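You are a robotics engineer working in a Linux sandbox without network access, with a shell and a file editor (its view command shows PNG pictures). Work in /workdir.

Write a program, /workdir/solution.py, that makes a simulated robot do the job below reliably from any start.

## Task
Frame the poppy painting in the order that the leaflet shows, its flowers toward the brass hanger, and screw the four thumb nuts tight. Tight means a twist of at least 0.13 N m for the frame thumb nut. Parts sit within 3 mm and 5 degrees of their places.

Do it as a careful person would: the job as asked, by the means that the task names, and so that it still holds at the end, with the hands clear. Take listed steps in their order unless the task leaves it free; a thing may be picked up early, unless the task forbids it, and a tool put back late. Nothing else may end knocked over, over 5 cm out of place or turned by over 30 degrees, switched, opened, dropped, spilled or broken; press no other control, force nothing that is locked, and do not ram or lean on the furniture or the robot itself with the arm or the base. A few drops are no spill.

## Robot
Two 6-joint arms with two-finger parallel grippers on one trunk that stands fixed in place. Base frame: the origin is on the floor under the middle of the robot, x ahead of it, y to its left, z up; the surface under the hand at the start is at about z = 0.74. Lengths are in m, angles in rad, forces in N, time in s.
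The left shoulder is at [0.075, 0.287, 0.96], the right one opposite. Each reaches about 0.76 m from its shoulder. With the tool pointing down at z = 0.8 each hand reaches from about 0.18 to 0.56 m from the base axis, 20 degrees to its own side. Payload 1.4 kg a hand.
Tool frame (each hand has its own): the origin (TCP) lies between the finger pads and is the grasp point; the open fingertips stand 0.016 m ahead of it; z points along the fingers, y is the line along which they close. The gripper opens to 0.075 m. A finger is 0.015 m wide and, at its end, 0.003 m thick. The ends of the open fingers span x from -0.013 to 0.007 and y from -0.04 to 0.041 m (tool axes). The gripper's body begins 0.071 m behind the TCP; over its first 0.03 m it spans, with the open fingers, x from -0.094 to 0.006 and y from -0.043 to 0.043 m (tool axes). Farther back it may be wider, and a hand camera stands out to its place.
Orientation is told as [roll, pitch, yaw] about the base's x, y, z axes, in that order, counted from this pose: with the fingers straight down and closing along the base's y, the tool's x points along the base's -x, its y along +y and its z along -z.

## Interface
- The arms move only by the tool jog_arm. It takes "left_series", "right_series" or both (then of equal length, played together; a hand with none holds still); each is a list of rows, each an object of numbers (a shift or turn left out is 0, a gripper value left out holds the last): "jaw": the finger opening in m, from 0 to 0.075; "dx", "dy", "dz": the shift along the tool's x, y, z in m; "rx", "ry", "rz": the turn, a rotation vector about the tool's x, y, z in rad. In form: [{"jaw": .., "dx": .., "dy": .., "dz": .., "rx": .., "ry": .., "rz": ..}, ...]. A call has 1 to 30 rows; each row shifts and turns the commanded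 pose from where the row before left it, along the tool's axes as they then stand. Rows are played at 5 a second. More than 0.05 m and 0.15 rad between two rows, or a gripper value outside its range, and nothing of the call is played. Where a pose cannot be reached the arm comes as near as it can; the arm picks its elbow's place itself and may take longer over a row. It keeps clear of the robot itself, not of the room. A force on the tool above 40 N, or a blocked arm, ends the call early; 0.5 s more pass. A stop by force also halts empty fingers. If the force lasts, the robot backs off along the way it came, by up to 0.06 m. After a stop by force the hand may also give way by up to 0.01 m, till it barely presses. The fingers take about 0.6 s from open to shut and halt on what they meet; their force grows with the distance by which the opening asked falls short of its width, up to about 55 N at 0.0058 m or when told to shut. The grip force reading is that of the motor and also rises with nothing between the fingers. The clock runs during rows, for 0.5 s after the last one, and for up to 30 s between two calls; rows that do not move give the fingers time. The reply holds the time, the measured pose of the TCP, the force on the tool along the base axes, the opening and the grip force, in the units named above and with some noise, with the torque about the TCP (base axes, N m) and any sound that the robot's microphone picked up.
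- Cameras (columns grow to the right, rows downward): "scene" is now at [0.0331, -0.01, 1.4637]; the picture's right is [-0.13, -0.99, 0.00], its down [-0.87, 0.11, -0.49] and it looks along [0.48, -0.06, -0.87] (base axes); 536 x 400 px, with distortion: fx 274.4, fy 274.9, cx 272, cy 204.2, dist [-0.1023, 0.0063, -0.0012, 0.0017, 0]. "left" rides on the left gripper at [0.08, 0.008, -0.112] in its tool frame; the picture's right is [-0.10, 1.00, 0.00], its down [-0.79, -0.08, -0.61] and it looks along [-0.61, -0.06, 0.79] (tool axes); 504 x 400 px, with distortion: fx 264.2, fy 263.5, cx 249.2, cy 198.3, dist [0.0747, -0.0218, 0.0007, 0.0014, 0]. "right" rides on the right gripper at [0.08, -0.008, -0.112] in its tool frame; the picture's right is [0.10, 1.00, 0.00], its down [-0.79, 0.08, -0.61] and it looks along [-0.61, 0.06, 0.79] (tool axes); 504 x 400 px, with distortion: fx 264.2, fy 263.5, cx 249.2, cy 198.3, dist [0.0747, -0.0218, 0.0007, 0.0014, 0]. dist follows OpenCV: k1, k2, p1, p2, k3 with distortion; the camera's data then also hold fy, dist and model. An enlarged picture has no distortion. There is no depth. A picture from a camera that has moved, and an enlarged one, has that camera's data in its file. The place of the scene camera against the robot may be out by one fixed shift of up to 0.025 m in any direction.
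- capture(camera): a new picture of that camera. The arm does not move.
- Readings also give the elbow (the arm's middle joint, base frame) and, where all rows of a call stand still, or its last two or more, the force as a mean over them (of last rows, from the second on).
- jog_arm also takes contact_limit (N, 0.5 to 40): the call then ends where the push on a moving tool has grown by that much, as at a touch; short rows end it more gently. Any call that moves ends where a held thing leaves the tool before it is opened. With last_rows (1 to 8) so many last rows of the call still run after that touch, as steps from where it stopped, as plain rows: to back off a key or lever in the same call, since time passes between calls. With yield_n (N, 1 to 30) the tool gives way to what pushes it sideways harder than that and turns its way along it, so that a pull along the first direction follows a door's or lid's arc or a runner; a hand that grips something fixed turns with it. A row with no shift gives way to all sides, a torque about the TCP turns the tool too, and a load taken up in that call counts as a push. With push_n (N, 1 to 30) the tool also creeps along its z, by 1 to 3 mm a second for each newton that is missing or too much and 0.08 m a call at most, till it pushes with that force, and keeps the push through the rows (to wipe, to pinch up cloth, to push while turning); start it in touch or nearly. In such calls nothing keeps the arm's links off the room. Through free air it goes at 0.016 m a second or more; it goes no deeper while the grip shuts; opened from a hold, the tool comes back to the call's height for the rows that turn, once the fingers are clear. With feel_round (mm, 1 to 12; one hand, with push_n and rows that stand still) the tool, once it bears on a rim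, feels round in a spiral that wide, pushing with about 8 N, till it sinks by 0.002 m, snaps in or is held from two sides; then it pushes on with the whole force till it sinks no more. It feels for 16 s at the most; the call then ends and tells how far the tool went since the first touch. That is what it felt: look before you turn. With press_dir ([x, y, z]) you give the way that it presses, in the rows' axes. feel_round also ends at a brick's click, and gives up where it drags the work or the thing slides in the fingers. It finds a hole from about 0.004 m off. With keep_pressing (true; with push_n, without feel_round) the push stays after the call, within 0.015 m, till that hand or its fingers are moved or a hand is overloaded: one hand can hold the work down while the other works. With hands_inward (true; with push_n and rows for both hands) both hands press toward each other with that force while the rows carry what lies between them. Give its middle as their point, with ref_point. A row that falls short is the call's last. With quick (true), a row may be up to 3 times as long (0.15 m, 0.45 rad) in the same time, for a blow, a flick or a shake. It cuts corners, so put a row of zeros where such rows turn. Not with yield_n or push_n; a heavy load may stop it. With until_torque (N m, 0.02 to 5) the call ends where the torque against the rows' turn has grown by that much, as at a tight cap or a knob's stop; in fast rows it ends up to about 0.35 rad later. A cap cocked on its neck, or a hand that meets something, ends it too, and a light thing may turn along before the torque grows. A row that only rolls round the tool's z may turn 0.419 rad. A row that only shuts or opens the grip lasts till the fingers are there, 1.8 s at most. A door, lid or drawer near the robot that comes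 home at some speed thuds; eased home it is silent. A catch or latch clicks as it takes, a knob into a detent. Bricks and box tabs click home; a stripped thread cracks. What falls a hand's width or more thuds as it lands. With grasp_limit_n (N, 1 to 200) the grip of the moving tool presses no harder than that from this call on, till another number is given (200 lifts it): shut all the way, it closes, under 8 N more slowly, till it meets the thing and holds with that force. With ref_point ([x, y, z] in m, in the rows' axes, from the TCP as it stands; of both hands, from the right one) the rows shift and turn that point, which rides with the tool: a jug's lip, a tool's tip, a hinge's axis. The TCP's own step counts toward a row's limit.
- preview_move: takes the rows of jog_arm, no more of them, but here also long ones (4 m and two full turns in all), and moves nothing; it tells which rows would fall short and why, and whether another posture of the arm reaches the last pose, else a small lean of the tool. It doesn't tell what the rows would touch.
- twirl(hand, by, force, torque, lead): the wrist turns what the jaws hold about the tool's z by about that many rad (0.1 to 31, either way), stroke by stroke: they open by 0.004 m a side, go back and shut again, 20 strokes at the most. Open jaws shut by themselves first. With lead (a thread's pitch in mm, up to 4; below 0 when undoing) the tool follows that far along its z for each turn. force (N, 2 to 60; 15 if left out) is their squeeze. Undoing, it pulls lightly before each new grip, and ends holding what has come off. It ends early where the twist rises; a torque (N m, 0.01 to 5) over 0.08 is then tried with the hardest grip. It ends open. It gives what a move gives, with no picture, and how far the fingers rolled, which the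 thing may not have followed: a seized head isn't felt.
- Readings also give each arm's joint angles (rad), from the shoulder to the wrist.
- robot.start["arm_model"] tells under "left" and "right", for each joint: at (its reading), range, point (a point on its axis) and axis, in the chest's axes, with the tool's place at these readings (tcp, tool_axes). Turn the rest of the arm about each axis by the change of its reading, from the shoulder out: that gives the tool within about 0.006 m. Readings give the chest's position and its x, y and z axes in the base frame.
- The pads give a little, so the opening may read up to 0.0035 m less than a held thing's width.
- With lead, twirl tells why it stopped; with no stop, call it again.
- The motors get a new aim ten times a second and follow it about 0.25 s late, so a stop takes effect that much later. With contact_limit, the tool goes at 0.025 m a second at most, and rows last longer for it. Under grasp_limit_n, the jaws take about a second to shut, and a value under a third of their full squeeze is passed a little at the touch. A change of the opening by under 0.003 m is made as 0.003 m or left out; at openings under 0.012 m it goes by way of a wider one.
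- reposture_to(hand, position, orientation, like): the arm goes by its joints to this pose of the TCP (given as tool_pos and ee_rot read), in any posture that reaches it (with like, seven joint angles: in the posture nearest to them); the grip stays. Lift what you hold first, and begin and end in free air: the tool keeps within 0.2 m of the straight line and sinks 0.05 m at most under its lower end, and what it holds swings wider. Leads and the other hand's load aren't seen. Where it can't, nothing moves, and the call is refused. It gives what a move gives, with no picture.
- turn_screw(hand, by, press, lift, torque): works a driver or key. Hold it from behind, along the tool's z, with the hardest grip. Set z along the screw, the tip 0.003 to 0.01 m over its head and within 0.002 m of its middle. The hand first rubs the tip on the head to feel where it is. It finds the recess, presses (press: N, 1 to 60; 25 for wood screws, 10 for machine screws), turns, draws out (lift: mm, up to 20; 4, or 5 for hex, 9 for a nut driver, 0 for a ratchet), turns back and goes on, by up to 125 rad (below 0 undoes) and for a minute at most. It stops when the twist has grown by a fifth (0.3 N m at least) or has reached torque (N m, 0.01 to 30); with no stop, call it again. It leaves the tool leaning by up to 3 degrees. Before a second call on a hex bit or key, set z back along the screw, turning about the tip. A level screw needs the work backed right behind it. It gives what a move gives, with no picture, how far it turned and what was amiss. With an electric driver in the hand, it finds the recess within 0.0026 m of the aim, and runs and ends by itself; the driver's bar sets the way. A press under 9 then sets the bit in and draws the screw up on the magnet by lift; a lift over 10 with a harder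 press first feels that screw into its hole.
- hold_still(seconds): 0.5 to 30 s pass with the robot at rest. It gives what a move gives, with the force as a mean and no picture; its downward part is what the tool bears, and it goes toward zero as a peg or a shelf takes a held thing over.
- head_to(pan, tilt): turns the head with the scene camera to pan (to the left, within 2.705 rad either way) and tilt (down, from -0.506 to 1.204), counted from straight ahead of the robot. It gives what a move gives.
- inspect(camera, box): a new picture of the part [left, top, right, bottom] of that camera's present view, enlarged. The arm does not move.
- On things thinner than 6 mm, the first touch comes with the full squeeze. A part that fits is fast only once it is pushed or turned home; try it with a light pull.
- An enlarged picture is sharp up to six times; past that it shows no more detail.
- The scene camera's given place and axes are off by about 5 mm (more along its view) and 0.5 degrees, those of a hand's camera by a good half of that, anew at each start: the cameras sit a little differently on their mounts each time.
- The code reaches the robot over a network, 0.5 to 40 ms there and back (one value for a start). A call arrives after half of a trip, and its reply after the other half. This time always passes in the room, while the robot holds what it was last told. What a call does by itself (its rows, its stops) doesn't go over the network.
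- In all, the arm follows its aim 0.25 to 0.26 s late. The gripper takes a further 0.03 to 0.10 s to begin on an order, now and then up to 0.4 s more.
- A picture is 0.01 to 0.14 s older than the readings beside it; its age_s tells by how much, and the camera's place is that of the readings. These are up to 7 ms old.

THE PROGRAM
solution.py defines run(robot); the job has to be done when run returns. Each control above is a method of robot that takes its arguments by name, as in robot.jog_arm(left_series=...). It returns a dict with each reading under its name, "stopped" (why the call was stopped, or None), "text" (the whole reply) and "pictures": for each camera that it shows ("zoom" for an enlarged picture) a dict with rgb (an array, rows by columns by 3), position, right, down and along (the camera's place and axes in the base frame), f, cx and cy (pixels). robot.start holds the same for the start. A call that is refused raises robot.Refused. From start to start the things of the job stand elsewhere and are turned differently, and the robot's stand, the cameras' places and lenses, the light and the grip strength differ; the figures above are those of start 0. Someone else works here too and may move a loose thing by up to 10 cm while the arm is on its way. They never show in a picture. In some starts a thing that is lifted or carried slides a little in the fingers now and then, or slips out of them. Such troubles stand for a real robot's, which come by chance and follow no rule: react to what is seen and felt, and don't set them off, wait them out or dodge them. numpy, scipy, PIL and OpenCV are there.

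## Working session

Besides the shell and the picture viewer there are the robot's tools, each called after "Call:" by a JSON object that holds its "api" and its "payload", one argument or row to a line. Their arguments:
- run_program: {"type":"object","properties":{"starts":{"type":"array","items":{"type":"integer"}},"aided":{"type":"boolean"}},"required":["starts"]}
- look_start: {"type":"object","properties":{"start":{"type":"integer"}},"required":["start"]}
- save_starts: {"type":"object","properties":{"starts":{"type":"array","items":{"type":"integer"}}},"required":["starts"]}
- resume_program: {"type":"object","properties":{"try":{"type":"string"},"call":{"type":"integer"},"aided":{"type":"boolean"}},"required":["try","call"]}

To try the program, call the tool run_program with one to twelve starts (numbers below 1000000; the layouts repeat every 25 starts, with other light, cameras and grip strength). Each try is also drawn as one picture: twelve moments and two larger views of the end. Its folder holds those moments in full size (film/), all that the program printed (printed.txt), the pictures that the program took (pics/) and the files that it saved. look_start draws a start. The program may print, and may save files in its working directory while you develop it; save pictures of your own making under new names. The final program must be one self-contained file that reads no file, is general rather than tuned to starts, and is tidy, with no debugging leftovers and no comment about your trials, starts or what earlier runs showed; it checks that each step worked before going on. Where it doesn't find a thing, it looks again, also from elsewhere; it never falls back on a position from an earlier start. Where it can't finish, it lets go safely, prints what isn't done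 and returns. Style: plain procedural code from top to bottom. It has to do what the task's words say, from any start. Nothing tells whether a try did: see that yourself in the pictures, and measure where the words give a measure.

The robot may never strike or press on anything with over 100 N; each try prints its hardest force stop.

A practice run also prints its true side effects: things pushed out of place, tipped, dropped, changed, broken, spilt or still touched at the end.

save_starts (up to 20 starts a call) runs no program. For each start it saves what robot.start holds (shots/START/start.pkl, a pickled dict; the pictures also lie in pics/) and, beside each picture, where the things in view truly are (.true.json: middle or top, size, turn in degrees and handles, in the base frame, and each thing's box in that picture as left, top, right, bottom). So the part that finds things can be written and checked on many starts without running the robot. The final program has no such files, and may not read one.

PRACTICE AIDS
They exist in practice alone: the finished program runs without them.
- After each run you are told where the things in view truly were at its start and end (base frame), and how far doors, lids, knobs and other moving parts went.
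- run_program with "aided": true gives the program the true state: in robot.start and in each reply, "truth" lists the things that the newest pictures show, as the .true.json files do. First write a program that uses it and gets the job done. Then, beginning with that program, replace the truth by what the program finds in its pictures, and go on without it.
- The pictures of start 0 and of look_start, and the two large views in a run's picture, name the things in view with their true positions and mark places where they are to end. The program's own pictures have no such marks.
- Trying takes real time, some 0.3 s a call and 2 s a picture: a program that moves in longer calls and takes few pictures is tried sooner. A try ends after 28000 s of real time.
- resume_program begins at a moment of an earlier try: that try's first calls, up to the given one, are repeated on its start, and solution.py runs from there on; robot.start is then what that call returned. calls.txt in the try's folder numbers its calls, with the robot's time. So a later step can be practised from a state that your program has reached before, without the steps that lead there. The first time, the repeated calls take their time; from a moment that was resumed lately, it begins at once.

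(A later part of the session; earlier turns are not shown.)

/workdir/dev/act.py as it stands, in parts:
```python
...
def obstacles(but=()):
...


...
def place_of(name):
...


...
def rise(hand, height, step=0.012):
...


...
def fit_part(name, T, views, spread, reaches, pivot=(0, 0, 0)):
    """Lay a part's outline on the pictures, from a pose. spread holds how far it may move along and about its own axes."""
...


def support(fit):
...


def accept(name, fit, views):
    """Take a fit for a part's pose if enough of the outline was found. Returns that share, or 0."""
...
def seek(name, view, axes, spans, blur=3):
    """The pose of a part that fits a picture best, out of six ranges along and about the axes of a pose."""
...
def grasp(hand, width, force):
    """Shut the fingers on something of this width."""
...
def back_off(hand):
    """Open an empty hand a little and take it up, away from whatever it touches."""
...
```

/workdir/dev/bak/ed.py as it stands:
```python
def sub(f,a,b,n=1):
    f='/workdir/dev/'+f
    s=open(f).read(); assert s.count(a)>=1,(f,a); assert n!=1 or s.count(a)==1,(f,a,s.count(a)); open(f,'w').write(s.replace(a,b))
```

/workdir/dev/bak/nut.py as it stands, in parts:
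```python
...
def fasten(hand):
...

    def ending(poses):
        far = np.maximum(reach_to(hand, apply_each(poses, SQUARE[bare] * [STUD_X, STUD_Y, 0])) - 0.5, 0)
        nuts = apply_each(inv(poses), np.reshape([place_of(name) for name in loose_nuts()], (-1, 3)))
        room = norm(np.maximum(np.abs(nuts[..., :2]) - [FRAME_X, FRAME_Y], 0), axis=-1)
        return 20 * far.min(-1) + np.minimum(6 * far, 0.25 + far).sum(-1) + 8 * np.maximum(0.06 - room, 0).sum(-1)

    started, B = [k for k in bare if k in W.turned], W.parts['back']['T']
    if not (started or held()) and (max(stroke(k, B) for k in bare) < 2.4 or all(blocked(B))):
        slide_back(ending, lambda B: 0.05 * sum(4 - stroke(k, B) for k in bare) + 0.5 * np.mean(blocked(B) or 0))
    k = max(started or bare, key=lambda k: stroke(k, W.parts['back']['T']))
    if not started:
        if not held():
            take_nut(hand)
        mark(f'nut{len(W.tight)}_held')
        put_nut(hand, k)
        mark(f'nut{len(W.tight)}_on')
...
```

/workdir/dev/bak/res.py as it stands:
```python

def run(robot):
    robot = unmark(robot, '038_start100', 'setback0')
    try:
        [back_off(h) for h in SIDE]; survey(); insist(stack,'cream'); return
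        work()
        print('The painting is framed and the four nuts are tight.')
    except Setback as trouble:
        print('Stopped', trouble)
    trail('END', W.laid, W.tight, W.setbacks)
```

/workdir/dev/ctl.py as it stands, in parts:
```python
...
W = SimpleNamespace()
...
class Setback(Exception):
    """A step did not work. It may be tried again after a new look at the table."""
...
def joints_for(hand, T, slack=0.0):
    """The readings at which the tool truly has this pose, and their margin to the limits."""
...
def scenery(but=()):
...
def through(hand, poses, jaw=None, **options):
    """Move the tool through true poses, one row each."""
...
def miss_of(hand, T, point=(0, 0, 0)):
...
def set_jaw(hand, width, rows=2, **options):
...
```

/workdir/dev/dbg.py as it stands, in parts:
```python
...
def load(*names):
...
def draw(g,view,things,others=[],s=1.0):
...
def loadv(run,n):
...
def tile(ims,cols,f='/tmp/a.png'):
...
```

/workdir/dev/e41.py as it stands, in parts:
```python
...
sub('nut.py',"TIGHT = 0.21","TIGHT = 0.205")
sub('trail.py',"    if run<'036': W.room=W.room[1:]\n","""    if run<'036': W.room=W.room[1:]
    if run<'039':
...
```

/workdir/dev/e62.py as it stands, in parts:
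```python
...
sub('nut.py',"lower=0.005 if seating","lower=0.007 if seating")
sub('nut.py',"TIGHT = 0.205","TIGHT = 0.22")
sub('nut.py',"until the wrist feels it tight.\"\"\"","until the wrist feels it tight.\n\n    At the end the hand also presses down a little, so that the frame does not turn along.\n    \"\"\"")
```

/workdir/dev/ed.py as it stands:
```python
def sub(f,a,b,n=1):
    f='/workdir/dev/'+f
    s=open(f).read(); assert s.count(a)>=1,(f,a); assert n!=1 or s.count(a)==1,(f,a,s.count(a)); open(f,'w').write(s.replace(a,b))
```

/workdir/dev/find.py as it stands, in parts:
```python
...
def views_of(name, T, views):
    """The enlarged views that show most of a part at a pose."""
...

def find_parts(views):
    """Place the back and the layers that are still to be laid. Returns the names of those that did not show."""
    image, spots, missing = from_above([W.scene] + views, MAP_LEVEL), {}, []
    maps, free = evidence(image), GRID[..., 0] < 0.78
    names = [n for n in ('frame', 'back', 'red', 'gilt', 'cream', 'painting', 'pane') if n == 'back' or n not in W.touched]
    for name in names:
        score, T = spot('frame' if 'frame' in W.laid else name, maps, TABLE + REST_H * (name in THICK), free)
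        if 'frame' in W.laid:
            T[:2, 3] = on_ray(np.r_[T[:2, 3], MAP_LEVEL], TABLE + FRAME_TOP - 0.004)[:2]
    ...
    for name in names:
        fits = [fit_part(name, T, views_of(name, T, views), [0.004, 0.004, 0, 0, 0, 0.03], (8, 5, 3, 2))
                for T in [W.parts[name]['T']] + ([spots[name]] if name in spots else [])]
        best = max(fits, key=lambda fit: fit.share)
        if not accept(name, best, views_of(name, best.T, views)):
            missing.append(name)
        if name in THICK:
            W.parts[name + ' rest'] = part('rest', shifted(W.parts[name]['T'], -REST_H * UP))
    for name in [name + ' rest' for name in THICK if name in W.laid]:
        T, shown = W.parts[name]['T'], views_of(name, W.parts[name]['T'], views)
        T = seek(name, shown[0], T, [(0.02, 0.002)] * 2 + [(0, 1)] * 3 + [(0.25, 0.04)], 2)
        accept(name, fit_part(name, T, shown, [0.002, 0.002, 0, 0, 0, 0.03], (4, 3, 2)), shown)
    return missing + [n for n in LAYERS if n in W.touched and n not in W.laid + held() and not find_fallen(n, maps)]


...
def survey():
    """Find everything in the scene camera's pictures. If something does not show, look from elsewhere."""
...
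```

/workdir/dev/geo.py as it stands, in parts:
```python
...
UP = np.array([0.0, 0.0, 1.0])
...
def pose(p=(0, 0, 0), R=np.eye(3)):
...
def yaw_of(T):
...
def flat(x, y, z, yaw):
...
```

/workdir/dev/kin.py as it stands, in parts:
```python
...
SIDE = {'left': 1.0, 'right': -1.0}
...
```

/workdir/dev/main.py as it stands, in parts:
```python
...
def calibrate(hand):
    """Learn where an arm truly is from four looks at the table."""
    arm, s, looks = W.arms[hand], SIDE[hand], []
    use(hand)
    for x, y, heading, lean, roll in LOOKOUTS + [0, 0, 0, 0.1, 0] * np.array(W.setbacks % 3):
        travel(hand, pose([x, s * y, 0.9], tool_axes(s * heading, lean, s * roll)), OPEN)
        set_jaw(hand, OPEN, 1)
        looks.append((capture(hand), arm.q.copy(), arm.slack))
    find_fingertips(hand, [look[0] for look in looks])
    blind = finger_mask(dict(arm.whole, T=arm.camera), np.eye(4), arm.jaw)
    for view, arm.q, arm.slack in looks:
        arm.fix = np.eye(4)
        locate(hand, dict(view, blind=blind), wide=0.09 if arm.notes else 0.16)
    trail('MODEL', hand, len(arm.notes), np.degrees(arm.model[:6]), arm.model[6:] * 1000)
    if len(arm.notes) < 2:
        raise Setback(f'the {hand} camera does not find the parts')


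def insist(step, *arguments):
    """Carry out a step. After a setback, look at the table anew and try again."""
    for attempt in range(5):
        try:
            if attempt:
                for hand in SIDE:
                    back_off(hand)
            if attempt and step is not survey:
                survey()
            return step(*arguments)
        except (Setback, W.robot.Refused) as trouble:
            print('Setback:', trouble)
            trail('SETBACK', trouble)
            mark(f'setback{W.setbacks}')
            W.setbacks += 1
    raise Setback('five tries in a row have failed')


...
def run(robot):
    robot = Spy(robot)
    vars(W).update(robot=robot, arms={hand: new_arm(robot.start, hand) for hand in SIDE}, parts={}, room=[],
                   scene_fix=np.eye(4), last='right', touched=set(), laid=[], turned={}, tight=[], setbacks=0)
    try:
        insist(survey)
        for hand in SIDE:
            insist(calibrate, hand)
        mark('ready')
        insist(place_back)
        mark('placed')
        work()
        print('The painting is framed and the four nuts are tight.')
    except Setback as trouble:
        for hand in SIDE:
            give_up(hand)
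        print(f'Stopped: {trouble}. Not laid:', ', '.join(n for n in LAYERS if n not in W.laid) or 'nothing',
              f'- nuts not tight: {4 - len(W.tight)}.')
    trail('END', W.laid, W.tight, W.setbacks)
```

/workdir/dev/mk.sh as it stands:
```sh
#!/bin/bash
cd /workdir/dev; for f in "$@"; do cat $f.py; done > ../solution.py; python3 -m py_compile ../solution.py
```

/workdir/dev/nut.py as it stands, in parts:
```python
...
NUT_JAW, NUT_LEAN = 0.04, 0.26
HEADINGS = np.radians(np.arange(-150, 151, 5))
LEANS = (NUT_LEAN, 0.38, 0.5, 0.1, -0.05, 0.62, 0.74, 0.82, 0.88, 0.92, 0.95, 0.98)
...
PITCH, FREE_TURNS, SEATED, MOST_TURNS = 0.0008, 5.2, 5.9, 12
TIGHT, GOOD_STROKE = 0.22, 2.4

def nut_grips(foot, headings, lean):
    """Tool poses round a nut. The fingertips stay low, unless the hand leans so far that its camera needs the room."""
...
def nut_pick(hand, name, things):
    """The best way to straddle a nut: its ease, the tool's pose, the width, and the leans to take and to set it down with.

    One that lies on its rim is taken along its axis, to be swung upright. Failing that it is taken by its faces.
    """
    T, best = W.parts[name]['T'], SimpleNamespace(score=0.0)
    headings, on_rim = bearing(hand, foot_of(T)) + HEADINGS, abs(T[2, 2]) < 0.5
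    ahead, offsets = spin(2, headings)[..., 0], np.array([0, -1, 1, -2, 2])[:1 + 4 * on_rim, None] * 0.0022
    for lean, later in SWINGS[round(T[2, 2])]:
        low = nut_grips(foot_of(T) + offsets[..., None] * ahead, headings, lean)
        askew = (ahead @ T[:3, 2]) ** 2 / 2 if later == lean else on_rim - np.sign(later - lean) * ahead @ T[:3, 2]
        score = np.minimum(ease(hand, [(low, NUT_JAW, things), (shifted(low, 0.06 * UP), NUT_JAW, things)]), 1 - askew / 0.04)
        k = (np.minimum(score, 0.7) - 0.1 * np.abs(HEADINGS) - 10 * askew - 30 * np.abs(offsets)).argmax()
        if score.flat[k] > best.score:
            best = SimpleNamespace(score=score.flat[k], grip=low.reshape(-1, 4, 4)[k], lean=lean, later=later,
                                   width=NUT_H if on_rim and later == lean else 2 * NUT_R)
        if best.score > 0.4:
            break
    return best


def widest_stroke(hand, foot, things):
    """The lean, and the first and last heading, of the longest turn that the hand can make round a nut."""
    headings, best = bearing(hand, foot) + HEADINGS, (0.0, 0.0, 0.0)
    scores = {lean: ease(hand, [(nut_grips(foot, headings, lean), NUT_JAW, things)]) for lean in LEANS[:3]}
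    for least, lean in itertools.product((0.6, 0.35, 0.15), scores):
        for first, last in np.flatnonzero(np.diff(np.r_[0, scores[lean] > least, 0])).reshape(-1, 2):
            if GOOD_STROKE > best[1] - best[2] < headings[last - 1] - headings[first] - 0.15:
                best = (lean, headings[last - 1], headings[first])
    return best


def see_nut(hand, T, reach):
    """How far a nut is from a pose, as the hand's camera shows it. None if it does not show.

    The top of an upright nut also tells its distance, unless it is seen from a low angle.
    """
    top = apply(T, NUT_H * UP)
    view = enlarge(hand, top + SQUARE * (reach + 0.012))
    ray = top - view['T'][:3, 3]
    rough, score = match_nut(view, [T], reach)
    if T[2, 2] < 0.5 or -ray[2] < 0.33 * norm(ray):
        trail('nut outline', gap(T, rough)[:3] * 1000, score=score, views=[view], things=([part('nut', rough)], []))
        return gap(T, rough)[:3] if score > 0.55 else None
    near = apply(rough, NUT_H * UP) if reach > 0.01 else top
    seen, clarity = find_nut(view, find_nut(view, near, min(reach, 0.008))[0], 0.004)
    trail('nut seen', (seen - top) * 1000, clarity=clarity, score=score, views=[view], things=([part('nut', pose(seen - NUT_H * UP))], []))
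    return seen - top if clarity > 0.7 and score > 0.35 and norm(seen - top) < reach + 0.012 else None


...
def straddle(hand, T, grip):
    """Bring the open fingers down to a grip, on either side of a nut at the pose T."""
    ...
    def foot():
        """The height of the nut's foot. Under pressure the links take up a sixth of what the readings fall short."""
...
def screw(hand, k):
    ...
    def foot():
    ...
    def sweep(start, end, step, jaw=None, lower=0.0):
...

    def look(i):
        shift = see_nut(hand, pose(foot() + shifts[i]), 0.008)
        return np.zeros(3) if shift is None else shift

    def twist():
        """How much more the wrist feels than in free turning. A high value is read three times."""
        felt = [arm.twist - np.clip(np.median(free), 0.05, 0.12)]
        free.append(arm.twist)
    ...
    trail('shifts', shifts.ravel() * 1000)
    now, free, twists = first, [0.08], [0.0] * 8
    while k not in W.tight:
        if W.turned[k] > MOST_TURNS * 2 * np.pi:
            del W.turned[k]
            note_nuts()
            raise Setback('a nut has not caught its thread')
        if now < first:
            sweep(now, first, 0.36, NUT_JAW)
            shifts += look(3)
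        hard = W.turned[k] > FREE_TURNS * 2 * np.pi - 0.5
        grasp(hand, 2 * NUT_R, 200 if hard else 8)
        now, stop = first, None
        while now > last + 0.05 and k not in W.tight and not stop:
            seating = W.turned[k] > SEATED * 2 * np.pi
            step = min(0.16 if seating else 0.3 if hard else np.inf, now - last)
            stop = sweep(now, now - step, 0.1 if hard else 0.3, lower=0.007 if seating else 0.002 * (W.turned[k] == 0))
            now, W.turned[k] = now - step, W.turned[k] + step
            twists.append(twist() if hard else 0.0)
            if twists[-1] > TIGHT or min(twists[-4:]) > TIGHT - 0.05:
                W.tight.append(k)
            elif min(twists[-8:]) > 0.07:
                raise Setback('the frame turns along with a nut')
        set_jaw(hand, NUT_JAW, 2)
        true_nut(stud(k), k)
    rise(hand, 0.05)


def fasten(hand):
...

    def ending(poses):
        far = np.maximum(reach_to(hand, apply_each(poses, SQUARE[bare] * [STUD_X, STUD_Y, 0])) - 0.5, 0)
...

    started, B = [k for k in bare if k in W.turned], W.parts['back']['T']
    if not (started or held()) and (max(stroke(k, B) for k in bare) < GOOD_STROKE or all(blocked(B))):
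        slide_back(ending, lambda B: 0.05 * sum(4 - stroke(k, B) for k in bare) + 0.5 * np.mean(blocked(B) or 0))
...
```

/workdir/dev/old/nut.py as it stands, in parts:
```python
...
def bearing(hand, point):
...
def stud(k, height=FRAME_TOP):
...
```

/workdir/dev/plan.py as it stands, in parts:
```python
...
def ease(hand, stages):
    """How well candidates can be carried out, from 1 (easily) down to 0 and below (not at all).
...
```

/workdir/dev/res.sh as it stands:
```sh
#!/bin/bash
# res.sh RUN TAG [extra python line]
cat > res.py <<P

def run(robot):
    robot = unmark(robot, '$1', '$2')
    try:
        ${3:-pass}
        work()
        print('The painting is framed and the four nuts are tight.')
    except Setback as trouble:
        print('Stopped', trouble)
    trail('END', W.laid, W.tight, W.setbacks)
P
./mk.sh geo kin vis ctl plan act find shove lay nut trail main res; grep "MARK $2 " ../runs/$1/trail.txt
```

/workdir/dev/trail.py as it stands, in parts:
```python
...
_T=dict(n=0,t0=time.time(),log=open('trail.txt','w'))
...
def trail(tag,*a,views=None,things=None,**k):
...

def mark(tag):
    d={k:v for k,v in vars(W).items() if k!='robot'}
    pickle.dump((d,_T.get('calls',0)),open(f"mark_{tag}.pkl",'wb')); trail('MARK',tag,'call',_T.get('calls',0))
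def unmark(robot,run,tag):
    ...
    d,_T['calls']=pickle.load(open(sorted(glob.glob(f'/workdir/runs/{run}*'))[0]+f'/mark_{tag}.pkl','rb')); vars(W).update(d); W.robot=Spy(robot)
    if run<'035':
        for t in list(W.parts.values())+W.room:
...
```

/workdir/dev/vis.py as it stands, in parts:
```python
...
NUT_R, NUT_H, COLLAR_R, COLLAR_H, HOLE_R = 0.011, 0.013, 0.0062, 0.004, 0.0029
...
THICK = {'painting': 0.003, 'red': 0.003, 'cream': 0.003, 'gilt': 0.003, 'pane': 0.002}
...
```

```bash
cd /workdir/dev && cat > /tmp/e2.py <<'E'
from ed import sub
s=open('nut.py').read()
a=s.index("def widest_stroke"); b=s.index("def see_nut")
s=s[:a]+'''def widest_stroke(hand, foot, things):
    """The lean, and the first and last heading, of a long turn round a nut. The longer it is, the easier it has to be."""
    headings = bearing(hand, foot) + HEADINGS
    scores = {lean: ease(hand, [(nut_grips(foot, headings, lean), NUT_JAW, things)]) for lean in LEANS[:3]}
    for count, lean in itertools.product(range(42, 11, -2), scores):
        worst = np.lib.stride_tricks.sliding_window_view(scores[lean] - 0.01 * np.abs(HEADINGS), count + 1).min(1)
        if worst.max() > max(0.15, 0.026 * (count - 18) + 0.8 * (lean - NUT_LEAN)):
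            return lean, headings[worst.argmax() + count], headings[worst.argmax()]
    return 0.0, 0.0, 0.0


'''+s[b:]
open('nut.py','w').write(s)
sub('nut.py','TIGHT, GOOD_STROKE = 0.22, 2.4','TIGHT = 0.22')
sub('nut.py','< GOOD_STROKE or','< 2.4 or')
E
PYTHONPATH=. python3 /tmp/e2.py; cat > t56.py <<'E'
from dbg import *
import re
g=load('geo','kin','vis','ctl','plan','act','find','shove','lay','nut')
g['trail']=lambda *a,**k:None
globals().update(g)
for d in sorted(glob.glob('/workdir/runs/048*')):
    L=open(d+'/trail.txt').read().split('\n'); out=[]
    for i,l in enumerate(L):
        m=re.search(r'MARK (nut\d_on)',l)
        if not m: continue
        s=re.search(r'SCREW (\d) ([\d.]+) ([-\d.]+) ([-\d.]+)',L[i+1]); k=int(s[1])
        vars(W).update(pickle.load(open(d+f'/mark_{m[1]}.pkl','rb'))[0]); W.arms['right'].fix=np.eye(4)
        lean,first,last=widest_stroke('right',stud(k),obstacles(['back']))
        q=np.degrees([joints_for('right',nut_grips(stud(k),h,lean))[0] for h in (first,last)])
        out.append('%.2f/%.1f->%.2f/%.1f (%d,%d)'%(float(s[2]),float(s[3])-float(s[4]),lean,first-last,q[:,2].min(),q[:,3].max()))
    print(d[-8:],' | '.join(out))
E
python3 t56.py
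```

```text
start129 0.26/3.8->0.26/3.5 (52,69) | 0.26/3.8->0.26/3.3 (43,72) | 0.26/3.8->0.26/3.5 (45,72) | 0.26/3.3->0.26/2.8 (41,69)
start130 0.26/3.8->0.26/3.5 (48,71) | 0.26/3.8->0.26/3.5 (80,56) | 0.26/3.8->0.26/3.5 (72,60) | 0.26/3.8->0.26/3.5 (55,67)
start131 0.26/3.7->0.26/3.5 (58,68) | 0.26/3.7->0.26/3.5 (47,73) | 0.26/3.7->0.26/3.5 (62,66) | 0.26/3.7->0.26/3.5 (46,74)
start133 0.26/3.8->0.26/3.5 (77,60) | 0.26/3.8->0.26/3.5 (85,56) | 0.26/3.7->0.26/3.0 (42,73)
start134 0.26/3.8->0.26/3.5 (65,65) | 0.26/3.8->0.26/3.5 (53,70) | 0.26/3.8->0.26/3.5 (93,52) | 0.26/3.6->0.26/3.0 (43,71)
start135 0.26/3.8->0.26/3.5 (74,57) | 0.26/3.8->0.26/3.5 (110,42)
start136 0.26/3.8->0.26/3.5 (73,54) | 0.26/2.6->0.26/2.8 (44,63) | 0.26/3.8->0.26/3.5 (91,46) | 0.26/3.8->0.26/3.3 (46,65) | 0.26/3.8->0.26/3.5 (79,51)
start138 0.26/3.7->0.26/3.3 (50,69) | 0.26/3.7->0.26/3.5 (93,51) | 0.26/3.4->0.26/2.8 (42,69) | 0.26/3.7->0.26/3.3 (60,64)
start139 0.26/3.8->0.26/3.5 (87,54) | 0.26/3.7->0.26/3.0 (43,71) | 0.26/3.8->0.26/3.5 (77,58) | 0.26/3.8->0.26/3.5 (58,68)
start146 0.26/3.8->0.26/3.5 (54,70) | 0.26/3.8->0.26/3.5 (46,73) | 0.26/3.8->0.26/3.5 (102,48) | 0.26/3.8->0.26/3.5 (49,72)
start148 0.26/3.8->0.26/3.5 (59,65) | 0.26/3.8->0.26/3.5 (65,62) | 0.26/3.8->0.26/3.5 (50,70) | 0.26/3.8->0.26/3.5 (66,62)
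start151 0.26/3.7->0.26/3.5 (63,66) | 0.26/3.7->0.26/3.5 (98,51) | 0.26/3.7->0.26/3.5 (54,71) | 0.26/3.7->0.26/3.0 (44,71)
```

```bash
cd /workdir/dev && cat > /tmp/e3.py <<'E'
from ed import sub
sub('nut.py','''    def look(i):
        shift = see_nut(hand, pose(foot() + shifts[i]), 0.008)
        return np.zeros(3) if shift is None else shift
''','''    def look(i):
        for reach in (0.008, 0.016):
            shift = see_nut(hand, pose(foot() + shifts[i]), reach)
            if shift is not None:
                return shift
        return np.zeros(3)
''')
sub('nut.py','''            sweep(now, first, 0.36, NUT_JAW)
            shifts += look(3)
''','''            sweep(now, first, 0.36, NUT_JAW)
            shifts += look(3)
        sweep(first, first, 0.1)
        trail('tracking', miss_of(hand, nut_grips(foot() + shifts[3], first, lean)) * 1000)
''')
sub('nut.py','lower=0.007 if seating','lower=0.02 if seating')
sub('nut.py','''            elif min(twists[-8:]) > 0.07:
                raise Setback('the frame turns along with a nut')
        set_jaw(hand, NUT_JAW, 2)
''','''            elif min(twists[-7:]) > 0.07:
                stop = 'turning along'
        if seating:
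            sweep(now, now, 0.1, lower=0.005)
        set_jaw(hand, NUT_JAW, 2)
        if stop == 'turning along':
            raise Setback('the frame turns along with a nut')
''')
sub('nut.py','''k = (np.minimum(score, 0.7) - 0.1 * np.abs(HEADINGS) - 10''','''k = (np.minimum(score, 0.7) - 0.1 * np.abs(HEADINGS - (0, 0, 1.3, -1.3, 2)[W.attempt]) - 10''')
sub('main.py','''    for attempt in range(5):
        try:
            if attempt:
                for hand in SIDE:
                    back_off(hand)
            if attempt and step''','''    for W.attempt in range(5):
        try:
            if W.attempt:
                for hand in SIDE:
                    back_off(hand)
            if W.attempt and step''')
sub('main.py','np.array(W.setbacks % 3)','np.array(W.attempt % 3)')
sub('main.py','''            mark(f'setback{W.setbacks}')
            W.setbacks += 1
''','''            mark('setback')
''')
sub('main.py',', tight=[], setbacks=0)',', tight=[], attempt=0)')
sub('main.py',"W.tight, W.setbacks)","W.tight, _T.get('setbacks', 0))")
sub('trail.py','''def mark(tag):
''','''def mark(tag):
    if tag=='setback': tag+=str(_T.setdefault('setbacks',0)); _T['setbacks']+=1
''')
sub('trail.py',"    if run<'035':","    W.attempt=0\n    if run<'035':")
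sub('res.sh',"W.setbacks","_T.get('setbacks',0)")
sub('find.py','''    for name in [name + ' rest' for name in THICK if name in W.laid]:
        T, shown = W.parts[name]['T'], views_of(name, W.parts[name]['T'], views)
        T = seek(name, shown[0], T, [(0.02, 0.002)] * 2 + [(0, 1)] * 3 + [(0.25, 0.04)], 2)
        accept(name, fit_part(name, T, shown, [0.002, 0.002, 0, 0, 0, 0.03], (4, 3, 2)), shown)
''','''    for name in set(THICK) & set(W.laid):
        find_rest(name + ' rest', views_of(name + ' rest', W.parts[name + ' rest']['T'], views))
''')
sub('find.py','''def find_parts(views):''','''def find_rest(name, views):
    """Keep track of an empty rest, which may have been pushed aside."""
    def fit(shifts, turns, blur):
        T = seek(name, views[0], W.parts[name]['T'], [shifts] * 2 + [(0, 1)] * 3 + [turns], blur)
        return fit_part(name, T, views, [0.002, 0.002, 0, 0, 0, 0.03], (4, 3, 2))

    near = fit((0.02, 0.002), (0.25, 0.04), 2)
    far = fit((0.075, 0.003), (0.84, 0.07), 3) if support(near) < 25 else near
    accept(name, far if support(far) > 1.5 * support(near) else near, views)


def find_parts(views):''')
E
PYTHONPATH=. python3 /tmp/e3.py; sed -i 's/for name in set(THICK) & set(W.laid):/for name in [name for name in THICK if name in W.laid]:/' find.py; grep -n "setbacks" geo.py kin.py vis.py ctl.py plan.py act.py find.py shove.py lay.py nut.py main.py strip.py
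cat > t57.py <<'E'
from dbg import *
import time
g=load('geo','kin','vis','ctl','plan','act','find','shove','lay','nut')
g['trail']=lambda *a,**k:print(*a[:3],{x:k[x] for x in('share','count') if x in k})
globals().update(g)
vars(W).update(pickle.load(open('/workdir/runs/048_start135/mark_nut0_on.pkl','rb'))[0])
ims=[]
for n in (250,251,267,268,269,270,271):
    tag,a,views,things,tools=loadv('048_start135',n); name=a[0]
    if n==250: W.parts['back']['T']=flat(.492,-.170,.74,np.radians(142))
    t=time.time(); find_rest(name,views); print(n,name,place_of(name),np.degrees(yaw_of(W.parts[name]['T'])),time.time()-t)
    ims.append(draw(g,views[0],[W.parts[name]],scenery([name])))
tile(ims[:4],2)
E
python3 t57.py; grep -n "sheet rest" -o ../runs/048_start135/*.txt | head -2; grep "refit painting rest" ../runs/048_start135/trail.txt | cut -c1-160 | head -12
```

```text
main.py:81:    trail('END', W.laid, W.tight, _T.get('setbacks', 0))
refit painting rest [ -2.1053 -29.338   -0.      -0.       0.      70.0856] {'share': np.float64(0.44545454545454544), 'count': 49}
250 painting rest [ 0.5353 -0.2868  0.74  ] -85.25987111321847 0.9619674682617188
refit red rest [ 0.0702 -0.0419  0.      0.      0.     -0.6387] {'share': np.float64(0.3917525773195876), 'count': 38}
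251 red rest [0.3298 0.0619 0.74  ] 91.43824934549396 1.561283826828003
refit painting rest [ -11.9367  -43.7482   -0.0001    0.       -0.     -208.8792] {'share': np.float64(0.5121951219512195), 'count': 84}
267 painting rest [ 0.5234 -0.3306  0.74  ] -97.22776539730299 1.3878836631774902
refit red rest [ 0.225  -0.0216  0.     -0.     -0.     -1.6271] {'share': np.float64(0.4845360824742268), 'count': 47}
268 red rest [0.3301 0.0619 0.74  ] 91.34502248472138 1.5895006656646729
refit cream rest [ 0.0504 -0.0456 -0.0001  0.      0.     -0.6563] {'share': np.float64(0.5607476635514018), 'count': 60}
269 cream rest [ 0.3417 -0.3108  0.74  ] 89.00922298871632 0.18148303031921387
refit gilt rest [-8.1845  6.9611 -0.     -0.     -0.     -3.1735] {'share': np.float64(0.5208333333333334), 'count': 50}
270 gilt rest [ 0.327  -0.1022  0.74  ] 89.18457466670733 0.15944647789001465
refit pane rest [ 0.0352 -0.0039 -0.     -0.     -0.     -0.1846] {'share': np.float64(0.5294117647058824), 'count': 54}
271 pane rest [0.3544 0.2668 0.74  ] 86.76273472432507 0.16921067237854004
[272 518s 823r] refit painting rest [ 0.32 -3.75 -0.   -0.    0.    2.08] share=0.4566 count=121 pic=208
[429 728s 1166r] refit painting rest [   1.62  -19.48   -0.      0.     -0.   -176.07] share=0.0988 count=16 pic=250
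[473 773s 1241r] refit painting rest [  -5.71   -1.74   -0.      0.      0.   -138.82] share=0.404 count=40 pic=267
[614 963s 1571r] refit painting rest [-0.16 -0.48 -0.    0.    0.    2.5 ] share=0.4762 count=30 pic=305
[636 990s 1605r] refit painting rest [-4.11  1.57 -0.   -0.    0.   89.63] share=0.4915 count=29 pic=317
[658 1018s 1641r] refit painting rest [-5.3   1.16 -0.   -0.    0.   97.41] share=0.5472 count=29 pic=329
[680 1046s 1671r] refit painting rest [  0.43  -1.36  -0.     0.     0.   -38.11] share=0.5222 count=47 pic=341
[702 1073s 1700r] refit painting rest [ 1.45 -0.39 -0.    0.    0.    1.3 ] share=0.5179 count=29 pic=353
```

View /tmp/a.png

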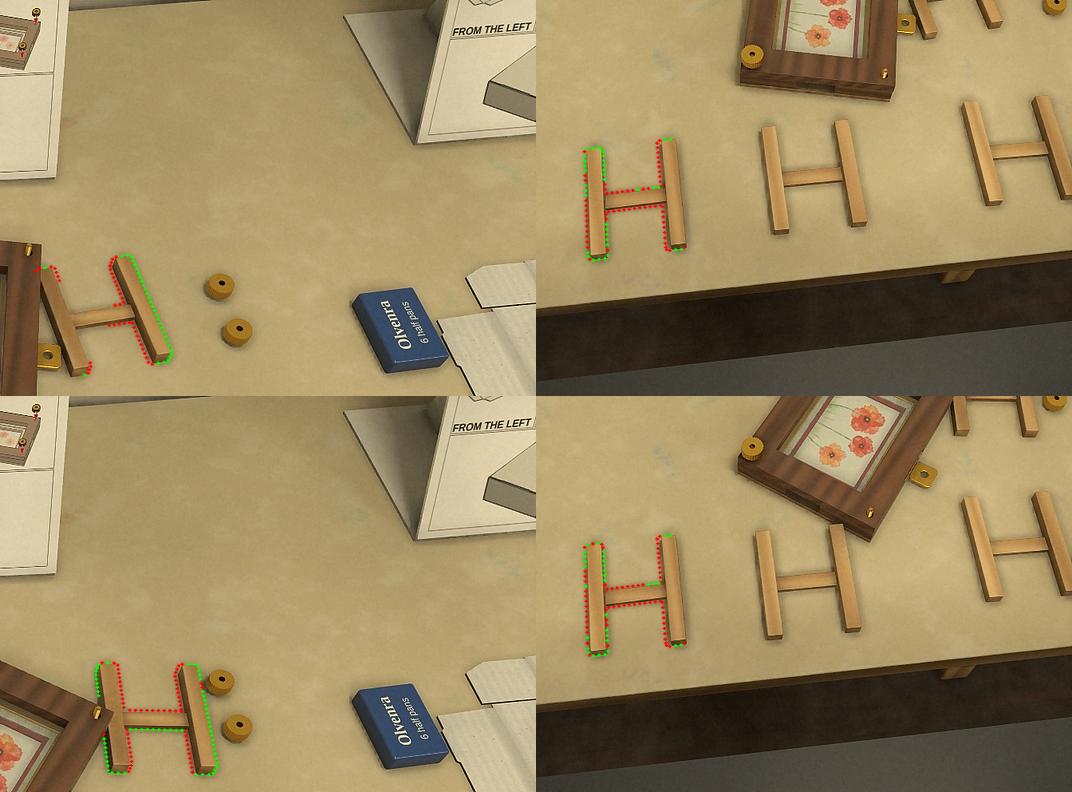

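```bash
cd /workdir/dev && cat /tmp/tight.py; grep -n "MARK nut0_on\|SCREW" ../runs/048_start135/trail.txt; ./res.sh 048_start135 nut0_on "W.turned[3]=0.0; W.parts['back']['T']=W.parts['back']['T']; note_nuts()"; python3 chk.py
```

```text
import re,glob,sys
for f in sorted(glob.glob('/workdir/runs/%s*/trail.txt'%sys.argv[1])):
    L=open(f).read().split('\n'); print(f.split('/')[3])
    cur=[];tr=[]
    for l in L:
        if ' TURN ' in l:
            m=re.search(r'TURN \d ([\d.]+) .*twist=([-\d.]+) rise=\[([^\]]*)\]',l); cur.append((m[1],'/'.join('%d'%round(100*float(x)) for x in m[3].split())))
        if 'TRUE nut ' in l:
            m=re.search(r'yaw ([-\d.]+).*back \[(.*)\] ([-\d.]+)',l); tr.append((float(m[1]),m[2],float(m[3])))
            if cur: cur.append((None,'|%d|'%float(m[3])))
        if '_tight' in l:
            print('  ',cur[-2][0],'back',tr[0][2],tr[-1][2],' '.join(c[1] for c in cur[-14:])); cur=[];tr=[]
419:[309 571s 888r] MARK nut0_on call 309 
420:[309 571s 888r] SCREW 3 0.26 2.4681419727380156 -1.3715823816495096 
505:[433 728s 1178r] SCREW 3 0.26 2.4632172471937057 -1.3765071071938193 
566:[502 814s 1292r] SCREW 0 0.26 2.3160145563633994 -1.4364433354244093 
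[309 571s 888r] MARK nut0_on call 309 
unused ['run']
dups {'run', 'view_of'}
```

Call:
{"api": "resume_program", "payload": {
  "try": "048_start135",
  "call": 309,
  "aided": true
}}

```text
start 135: the program ran to its end; ended at 1610 s after 748 calls; force stops 0; side effects: none; picture: runs/050_start135/film.png
truly, at the start (base frame, m): frame back middle [0.572, -0.03, 0.763], turned 162.0 degrees; poppy painting middle [0.546, -0.256, 0.755], turned -90.0 degrees; red window mount middle [0.34, 0.059, 0.755], turned -89.0 degrees; cream window mount middle [0.35, -0.312, 0.755], turned -91.0 degrees; gilt slip middle [0.344, -0.109, 0.755], turned -90.0 degrees; acrylic pane middle [0.364, 0.269, 0.755], turned -96.0 degrees; walnut frame middle [0.571, 0.246, 0.746], turned 95.0 degrees; frame thumb nut middle [0.561, -0.399, 0.746], turned 94.0 degrees; frame thumb nut middle [0.458, -0.253, 0.746], turned -176.0 degrees; frame thumb nut middle [0.512, -0.399, 0.746], turned 110.0 degrees; frame thumb nut middle [0.662, -0.184, 0.746], turned -172.0 degrees; sheet rest middle [0.34, 0.059, 0.747], turned -89.0 degrees; red tube middle [0.363, -0.539, 0.748], turned -5.0 degrees; sheet rest middle [0.364, 0.269, 0.747], turned -96.0 degrees; sheet rest middle [0.35, -0.312, 0.747], turned -91.0 degrees; white box right front ear middle [0.328, -0.651, 0.741], turned to -0.0 degrees (shut 90.0, open 0.0)
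truly, at the end (base frame, m): frame back middle [0.483, -0.093, 0.763], turned 74.0 degrees; poppy painting middle [0.494, -0.097, 0.749], turned 74.0 degrees; red window mount middle [0.494, -0.096, 0.752], turned 74.0 degrees; cream window mount middle [0.494, -0.096, 0.755], turned -106.0 degrees; gilt slip middle [0.494, -0.097, 0.758], turned 74.0 degrees; acrylic pane middle [0.495, -0.097, 0.761], turned 74.0 degrees; walnut frame middle [0.493, -0.096, 0.769], turned -106.0 degrees; frame thumb nut middle [0.533, -0.197, 0.782], turned 101.0 degrees; frame thumb nut middle [0.581, -0.034, 0.782], turned 6.0 degrees; frame thumb nut middle [0.408, -0.16, 0.782], turned 95.0 degrees; frame thumb nut middle [0.456, 0.003, 0.782], turned 171.0 degrees; sheet rest middle [0.365, 0.266, 0.747], turned -94.0 degrees; red tube middle [0.363, -0.539, 0.748], turned -5.0 degrees; sheet rest middle [0.35, -0.312, 0.747], turned -91.0 degrees; white box right front ear middle [0.328, -0.651, 0.741], turned to -0.0 degrees (shut 90.0, open 0.0); white box inner wall middle [0.433, -0.6, 0.741], turned to -0.0 degrees (shut 90.0, open 0.0)
truly, parts that move: white box right front ear turns from 90 (shut) to 0 (open) degrees: -0 at the start, -0 to -0 on the way, -0 at the end; white box inner wall turns from 90 (shut) to 0 (open) degrees: -0 at the start, -0 to -0 on the way, -0 at the end
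Setback: the nut 3 slipped out of the fingers
The painting is framed and the four nuts are tight.
```

```bash
cd /workdir/runs && python3 /tmp/tight.py 050; grep "tracking\|renew\|shifts\|straddle\|SETBACK\|SCREW" 050_start135/trail.txt | cut -c1-150 | head -60; grep "TURN" 050_start135/trail.txt | head -24 | tail -13 | cut -c1-170
```

```text
050_start135
   6.29 back -111.0 -110.0 3 1 -6 3 0 |-110| 4 12 10 7 -1 21/20/18 33/33/31 |-110|
   6.24 back 82.0 79.0 -4 3 4 5 6 -1 16 |81| -2 8 16 25/17/16 37/21/21 |79|
   6.34 back 79.0 72.0 -3 2 4 |72| -1 -5 5 0 3 16 -1 12 34/21/20 |72|
   6.21 back 72.0 74.0 1 1 -2 1 -5 1 7 7 |74| 1 15 26/17/17 27/25/29 |74|
[311 576s 377r] renew right [  4.4    6.58 -14.78  10.71  -5.83  -0.36] [ 0.04 -0.08 -0.12 -0.13  3.6  -2.84] 
[323 577s 398r] SCREW 3 0.26 2.2941417426353263 -1.1965167613533327 
[330 600s 404r] straddle [ 0.35  0.58  0.53  4.16 -1.47  0.04] 
[336 605s 408r] shifts [ 0.06 -1.68 -0.18  0.    0.    0.    0.06  0.65 -0.24 -2.28  0.58 -0.76] 
[337 606s 409r] tracking [-1.58  2.94  1.89  2.8   0.64  1.62] 
[344 617s 422r] tracking [  1.1    2.11   0.82  -0.48 -10.82   3.27] 
[351 628s 434r] tracking [  3.14   3.7    3.51   3.97 -16.27   1.32] 
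[358 639s 446r] tracking [  1.34   1.33  -0.1    2.98 -11.96  -2.6 ] 
[365 650s 457r] tracking [-1.66  0.52 -0.46 -4.85 -1.09  0.2 ] 
[372 660s 468r] tracking [  0.46   2.2    0.53   0.97 -11.16   1.93] 
[379 671s 479r] tracking [ 0.73  2.05 -0.45  0.56 -7.45  2.76] 
[386 682s 491r] tracking [ 0.94  1.02  0.83 -2.9  -7.92  4.34] 
[393 693s 504r] tracking [-1.54  0.25  0.41 -7.69 -0.9  -2.16] 
[400 704s 517r] tracking [ 0.9   0.97 -0.22  1.11 -9.7  -1.26] 
[407 715s 531r] tracking [ 1.34  0.87  0.69 -1.96 -7.52 -0.62] 
[429 739s 573r] tracking [-0.06  0.09  1.38 -7.59 -1.2  -3.28] 
[447 760s 600r] renew right [-4.82 -2.74  1.05 -0.37 -3.36 -5.02] [ 0.03  0.01 -0.09 -0.02  0.12  1.96] 
[470 808s 676r] renew right [-3.13  1.06  0.13  2.37 -2.88 -1.38] [-0.02 -0.4   0.08 -0.6   0.73 -2.23] 
[494 854s 739r] renew right [ 0.08  0.56  1.48 -1.45  2.47  1.83] [-0.52 -0.02  0.1   1.67  1.12 -2.98] 
[513 874s 762r] straddle [-0.12 -1.33  0.45 -2.83  3.1  -5.24] 
[543 914s 815r] SCREW 1 0.26 2.1225852418616395 -1.3680732621270195 
[550 920s 820r] straddle [ 1.27 -0.41  1.91 -1.23 -1.38  4.75] 
[556 925s 824r] shifts [-1.43 -1.14  0.18  0.    0.    0.   -0.72  0.99  0.71 -2.61  1.86  0.61] 
[557 926s 824r] tracking [ 0.09  3.45  2.21 10.02  0.49  3.35] 
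[564 937s 839r] tracking [ 0.05  1.52  0.56 -1.28 -1.6   7.64] 
[571 948s 856r] tracking [ 1.42  3.65  1.37  0.61 -6.81 10.12] 
[578 958s 871r] tracking [ 2.01  2.56  1.24  2.12 -9.59  5.23] 
[585 969s 887r] tracking [ 1.97  2.68  0.35  1.19 -7.94  1.83] 
[592 980s 902r] tracking [-0.47  2.52  1.03 -3.71  2.64  7.09] 
[599 991s 917r] tracking [  4.68   3.79   2.85   1.99 -17.26   8.3 ] 
[606 1002s 936r] tracking [ 0.08  2.22  1.23 -6.32  3.36  7.7 ] 
[613 1013s 954r] tracking [ 3.58  3.16  1.4   1.99 -7.19  3.79] 
[620 1024s 973r] tracking [  5.66   4.09   4.02   4.47 -15.57   3.38] 
[627 1035s 993r] tracking [ 0.29  1.28  2.64  0.37 -0.29  7.66] 
[649 1059s 1059r] tracking [  5.22   2.98   3.36   2.13 -13.54   5.18] 
[665 1078s 1108r] renew right [ 1.96  7.45 -5.33  1.22 -1.71  2.71] [-0.32 -0.22 -0.01 -1.12  1.47 -0.49] 
[682 1098s 1133r] straddle [ 1.39  0.61  1.35  1.21 -3.29  6.21] 
[712 1136s 1194r] SCREW 2 0.26 1.9795422191233358 -1.5111162848653232 
[719 1143s 1199r] straddle [-0.16  0.6   1.47  6.52  1.08  1.44] 
[725 1148s 1204r] shifts [ 0.22 -2.94 -1.31  0.    0.    0.    1.42  0.89 -0.75  0.33 -0.13  0.84] 
[726 1148s 1204r] tracking [ 1.54  3.46 -0.5  12.26 -6.63 -3.98] 
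[733 1159s 1221r] tracking [ 1.67  1.56  2.8   4.75 -6.16  0.93] 
[740 1170s 1238r] tracking [ 2.06  1.31  3.57  2.34 -8.14  1.7 ] 
[747 1181s 1256r] tracking [ 2.28  0.62  3.07  3.07 -9.83  0.17] 
[754 1192s 1272r] tracking [ 0.3   0.32  0.57  0.45 -3.59  1.12] 
[761 1203s 1289r] tracking [ 0.96  0.79  0.7   2.14 -5.02  1.48] 
[768 1214s 1305r] tracking [  6.8    1.36   2.67   4.85 -25.5    0.73] 
[775 1225s 1326r] tracking [  2.57   0.     3.81   1.29 -13.76   6.26] 
[782 1236s 1344r] tracking [ 1.32 -1.04  0.76  0.49 -3.44  5.02] 
[789 1247s 1363r] tracking [ 0.91 -0.86 -0.28  0.46 -3.34  7.09] 
[796 1257s 1382r] tracking [ 1.9  -0.76  3.12  3.82 -9.05  5.1 ] 
[818 1281s 1440r] tracking [ 0.25  1.22 -1.5  -0.3  -1.51  5.59] 
[836 1302s 1477r] renew right [  2.89   9.3  -11.17   0.97   0.92  -1.55] [ 0.21  0.11 -0.1  -0.01 -0.   -0.04] 
[852 1322s 1501r] straddle [ 1.01  0.2   2.78  8.34 -1.65  0.05] 
[855 1328s 1506r] SETBACK the nut 3 slipped out of the fingers 
[859 1333s 1509r] renew right [0. 0. 0. 0. 0. 0.] [-0.18  0.08  0.3   0.03  0.03  0.1 ] 
[861 1338s 1511r] renew right [ 2.87  1.63 -2.55  1.37 -4.95 -2.87] [-0.79  0.29 -0.09  1.33  3.34 -2.54] 
[877 1360s 1534r] straddle [ 0.39 -0.56 -0.18  3.11  1.75 -9.03] 
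[890 1383s 1552r] renew right [-0.65 -0.46  0.62 -3.62 -5.68 -2.14] [-0.7  -0.19 -0.19  0.47  2.78 -2.57] 
[906 1404s 1575r] straddle [ 0.6   0.2   2.13 -3.27 -0.45 -1.16] 
[420 731s 562r] TURN 3 6.04 -0.7458582573646739 twist=0.09 rise=[0.01] jaw=0.0192 F=[-3.7, -3.4, 8.0]
[421 732s 564r] TURN 3 6.06 -0.905858257364674 twist=0.03 rise=[-0.06] jaw=0.0192 F=[-6.0, -4.3, 7.2]
[422 733s 566r] TURN 3 6.09 -1.065858257364674 twist=0.11 rise=[0.03] jaw=0.0192 F=[-0.9, -1.3, 8.0]
[423 734s 568r] TURN 3 6.11 -1.1965167613533327 twist=0.09 rise=[0.] jaw=0.0192 F=[-4.1, -3.2, 7.4]
[431 742s 578r] TURN 3 6.14 2.134141742635326 twist=0.13 rise=[0.04] jaw=0.0207 F=[4.2, 2.1, 5.5]
[432 743s 580r] TURN 3 6.16 1.9741417426353263 twist=0.21 rise=[0.12] jaw=0.0207 F=[3.6, 0.4, 4.7]
[433 744s 581r] TURN 3 6.19 1.8141417426353263 twist=0.19 rise=[0.1] jaw=0.0207 F=[-0.6, 0.0, 6.3]
[434 745s 583r] TURN 3 6.21 1.6541417426353264 twist=0.16 rise=[0.07] jaw=0.0204 F=[2.8, 1.7, 5.5]
[435 746s 585r] TURN 3 6.24 1.4941417426353265 twist=0.08 rise=[-0.01] jaw=0.0196 F=[3.9, 2.2, 6.2]
[438 748s 589r] TURN 3 6.26 1.3341417426353266 twist=0.27 rise=[0.21 0.2  0.18] jaw=0.0192 F=[2.6, 1.6, 5.9]
[441 750s 594r] TURN 3 6.29 1.1741417426353267 twist=0.4 rise=[0.33 0.33 0.31] jaw=0.0192 F=[1.4, 0.4, 5.4]
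[629 1038s 1001r] TURN 1 5.60 1.8225852418616395 twist=0.06 rise=[-0.02] jaw=0.02 F=[4.0, 1.1, -0.7]
[630 1039s 1004r] TURN 1 5.65 1.5225852418616395 twist=0.08 rise=[0.01] jaw=0.0196 F=[4.9, 1.0, 0.2]
```

```bash
cd /workdir/dev && cat > /tmp/e4.py <<'E'
from ed import sub
sub('nut.py','''            sweep(now, first, 0.36, NUT_JAW)
            shifts += look(3)
        sweep(first, first, 0.1)
''','''            sweep(now, first - 0.3, 0.36, NUT_JAW)
            shifts += look(3)
        sweep(first - 0.3, first, 0.08)
''')
E
PYTHONPATH=. python3 /tmp/e4.py; grep -n "MARK nut0_tight" ../runs/050_start135/trail.txt; cat > res.py <<'P'

def run(robot):
    robot = unmark(robot, '050_start135', 'nut0_tight')
    hand='right'; arm=W.arms[hand]; k=3
    for lower in (0.007,0.02,0.04,0.06):
        lean,first,last=widest_stroke(hand,stud(k),obstacles(['back']))
        mid=(first+last)/2
        straddle(hand,pose(stud(k)),nut_grips(stud(k),mid+0.4,lean))
        grasp(hand,2*NUT_R,200)
        out=[]; now=mid+0.4
        for i in range(5):
            through(hand,nut_grips(stud(k)-lower*UP,np.array([now-0.08,now-0.16]),lean)); now-=0.16
            out.append((arm.twist,_T['last'][hand+'_contact_force'][2]))
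        through(hand,nut_grips(stud(k)-0.005*UP,np.array([now]),lean))
        set_jaw(hand,NUT_JAW,2); rise(hand,0.05)
        y=yaw_of(W.parts['back']['T']); survey()
        print(lower,out,'turned',np.degrees(yaw_of(W.parts['back']['T'])-y).round(1))
        if lower==0.02:
            # turn the frame back by its nut is not possible; go on
            pass
P
./mk.sh geo kin vis ctl plan act find shove lay nut trail main res
```

```text
98:[445 754s 598r] MARK nut0_tight call 445 
```

Call:
{"api": "resume_program", "payload": {
  "try": "050_start135",
  "call": 445,
  "aided": true
}}

```text
start 135: the program ran to its end; ended at 894 s after 116 calls; force stops 0; side effects: none; picture: runs/051_start135/film.png
truly, at the start (base frame, m): frame back middle [0.572, -0.03, 0.763], turned 162.0 degrees; poppy painting middle [0.546, -0.256, 0.755], turned -90.0 degrees; red window mount middle [0.34, 0.059, 0.755], turned -89.0 degrees; cream window mount middle [0.35, -0.312, 0.755], turned -91.0 degrees; gilt slip middle [0.344, -0.109, 0.755], turned -90.0 degrees; acrylic pane middle [0.364, 0.269, 0.755], turned -96.0 degrees; walnut frame middle [0.571, 0.246, 0.746], turned 95.0 degrees; frame thumb nut middle [0.561, -0.399, 0.746], turned 94.0 degrees; frame thumb nut middle [0.458, -0.253, 0.746], turned -176.0 degrees; frame thumb nut middle [0.512, -0.399, 0.746], turned 110.0 degrees; frame thumb nut middle [0.662, -0.184, 0.746], turned -172.0 degrees; sheet rest middle [0.34, 0.059, 0.747], turned -89.0 degrees; red tube middle [0.363, -0.539, 0.748], turned -5.0 degrees; sheet rest middle [0.364, 0.269, 0.747], turned -96.0 degrees; sheet rest middle [0.35, -0.312, 0.747], turned -91.0 degrees; white box right front ear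 middle [0.328, -0.651, 0.741], turned to -0.0 degrees (shut 90.0, open 0.0)
truly, at the end (base frame, m): frame back middle [0.445, -0.161, 0.763], turned 125.0 degrees; poppy painting middle [0.455, -0.155, 0.749], turned 125.0 degrees; red window mount middle [0.455, -0.154, 0.752], turned 125.0 degrees; cream window mount middle [0.455, -0.154, 0.755], turned -55.0 degrees; gilt slip middle [0.455, -0.155, 0.758], turned 125.0 degrees; acrylic pane middle [0.456, -0.154, 0.761], turned 125.0 degrees; walnut frame middle [0.454, -0.155, 0.769], turned -55.0 degrees; frame thumb nut middle [0.561, -0.399, 0.746], turned 94.0 degrees; frame thumb nut middle [0.46, -0.047, 0.782], turned 39.0 degrees; frame thumb nut middle [0.512, -0.399, 0.746], turned 110.0 degrees; frame thumb nut middle [0.662, -0.184, 0.746], turned -172.0 degrees; sheet rest middle [0.365, 0.266, 0.747], turned -94.0 degrees; red tube middle [0.363, -0.539, 0.748], turned -5.0 degrees; sheet rest middle [0.35, -0.312, 0.747], turned -91.0 degrees; white box right front ear middle [0.328, -0.651, 0.741], turned to -0.0 degrees (shut 90.0, open 0.0); white box inner wall middle [0.433, -0.6, 0.741], turned to -0.0 degrees (shut 90.0, open 0.0)
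truly, parts that move: white box right front ear turns from 90 (shut) to 0 (open) degrees: -0 at the start, -0 to -0 on the way, -0 at the end; white box inner wall turns from 90 (shut) to 0 (open) degrees: -0 at the start, -0 to -0 on the way, -0 at the end; white box wall top turns from 90 (shut) to 0 (open) degrees: -0 at the start, -0 to -0 on the way, -0 at the end; white box front wall turns from 90 (shut) to 0 (open) degrees: -0 at the start, -0 to -0 on the way, -0 at the end
0.007 [(0.41, 4.9), (0.2, 1.1), (0.0, 0.3), (0.34, 0.0), (0.49, 1.4)] turned -10.0
0.02 [(0.59, 10.0), (0.42, 6.3), (0.45, 5.9), (0.31, 1.5), (0.34, 6.2)] turned -27.6
0.04 [(0.38, 17.1), (0.49, 13.9), (0.41, 11.9), (0.44, 12.0), (0.41, 15.5)] turned 317.5
0.06 [(0.39, 23.8), (0.35, 20.6), (0.37, 20.5), (0.36, 17.0), (0.3, 22.1)] turned -43.9
```

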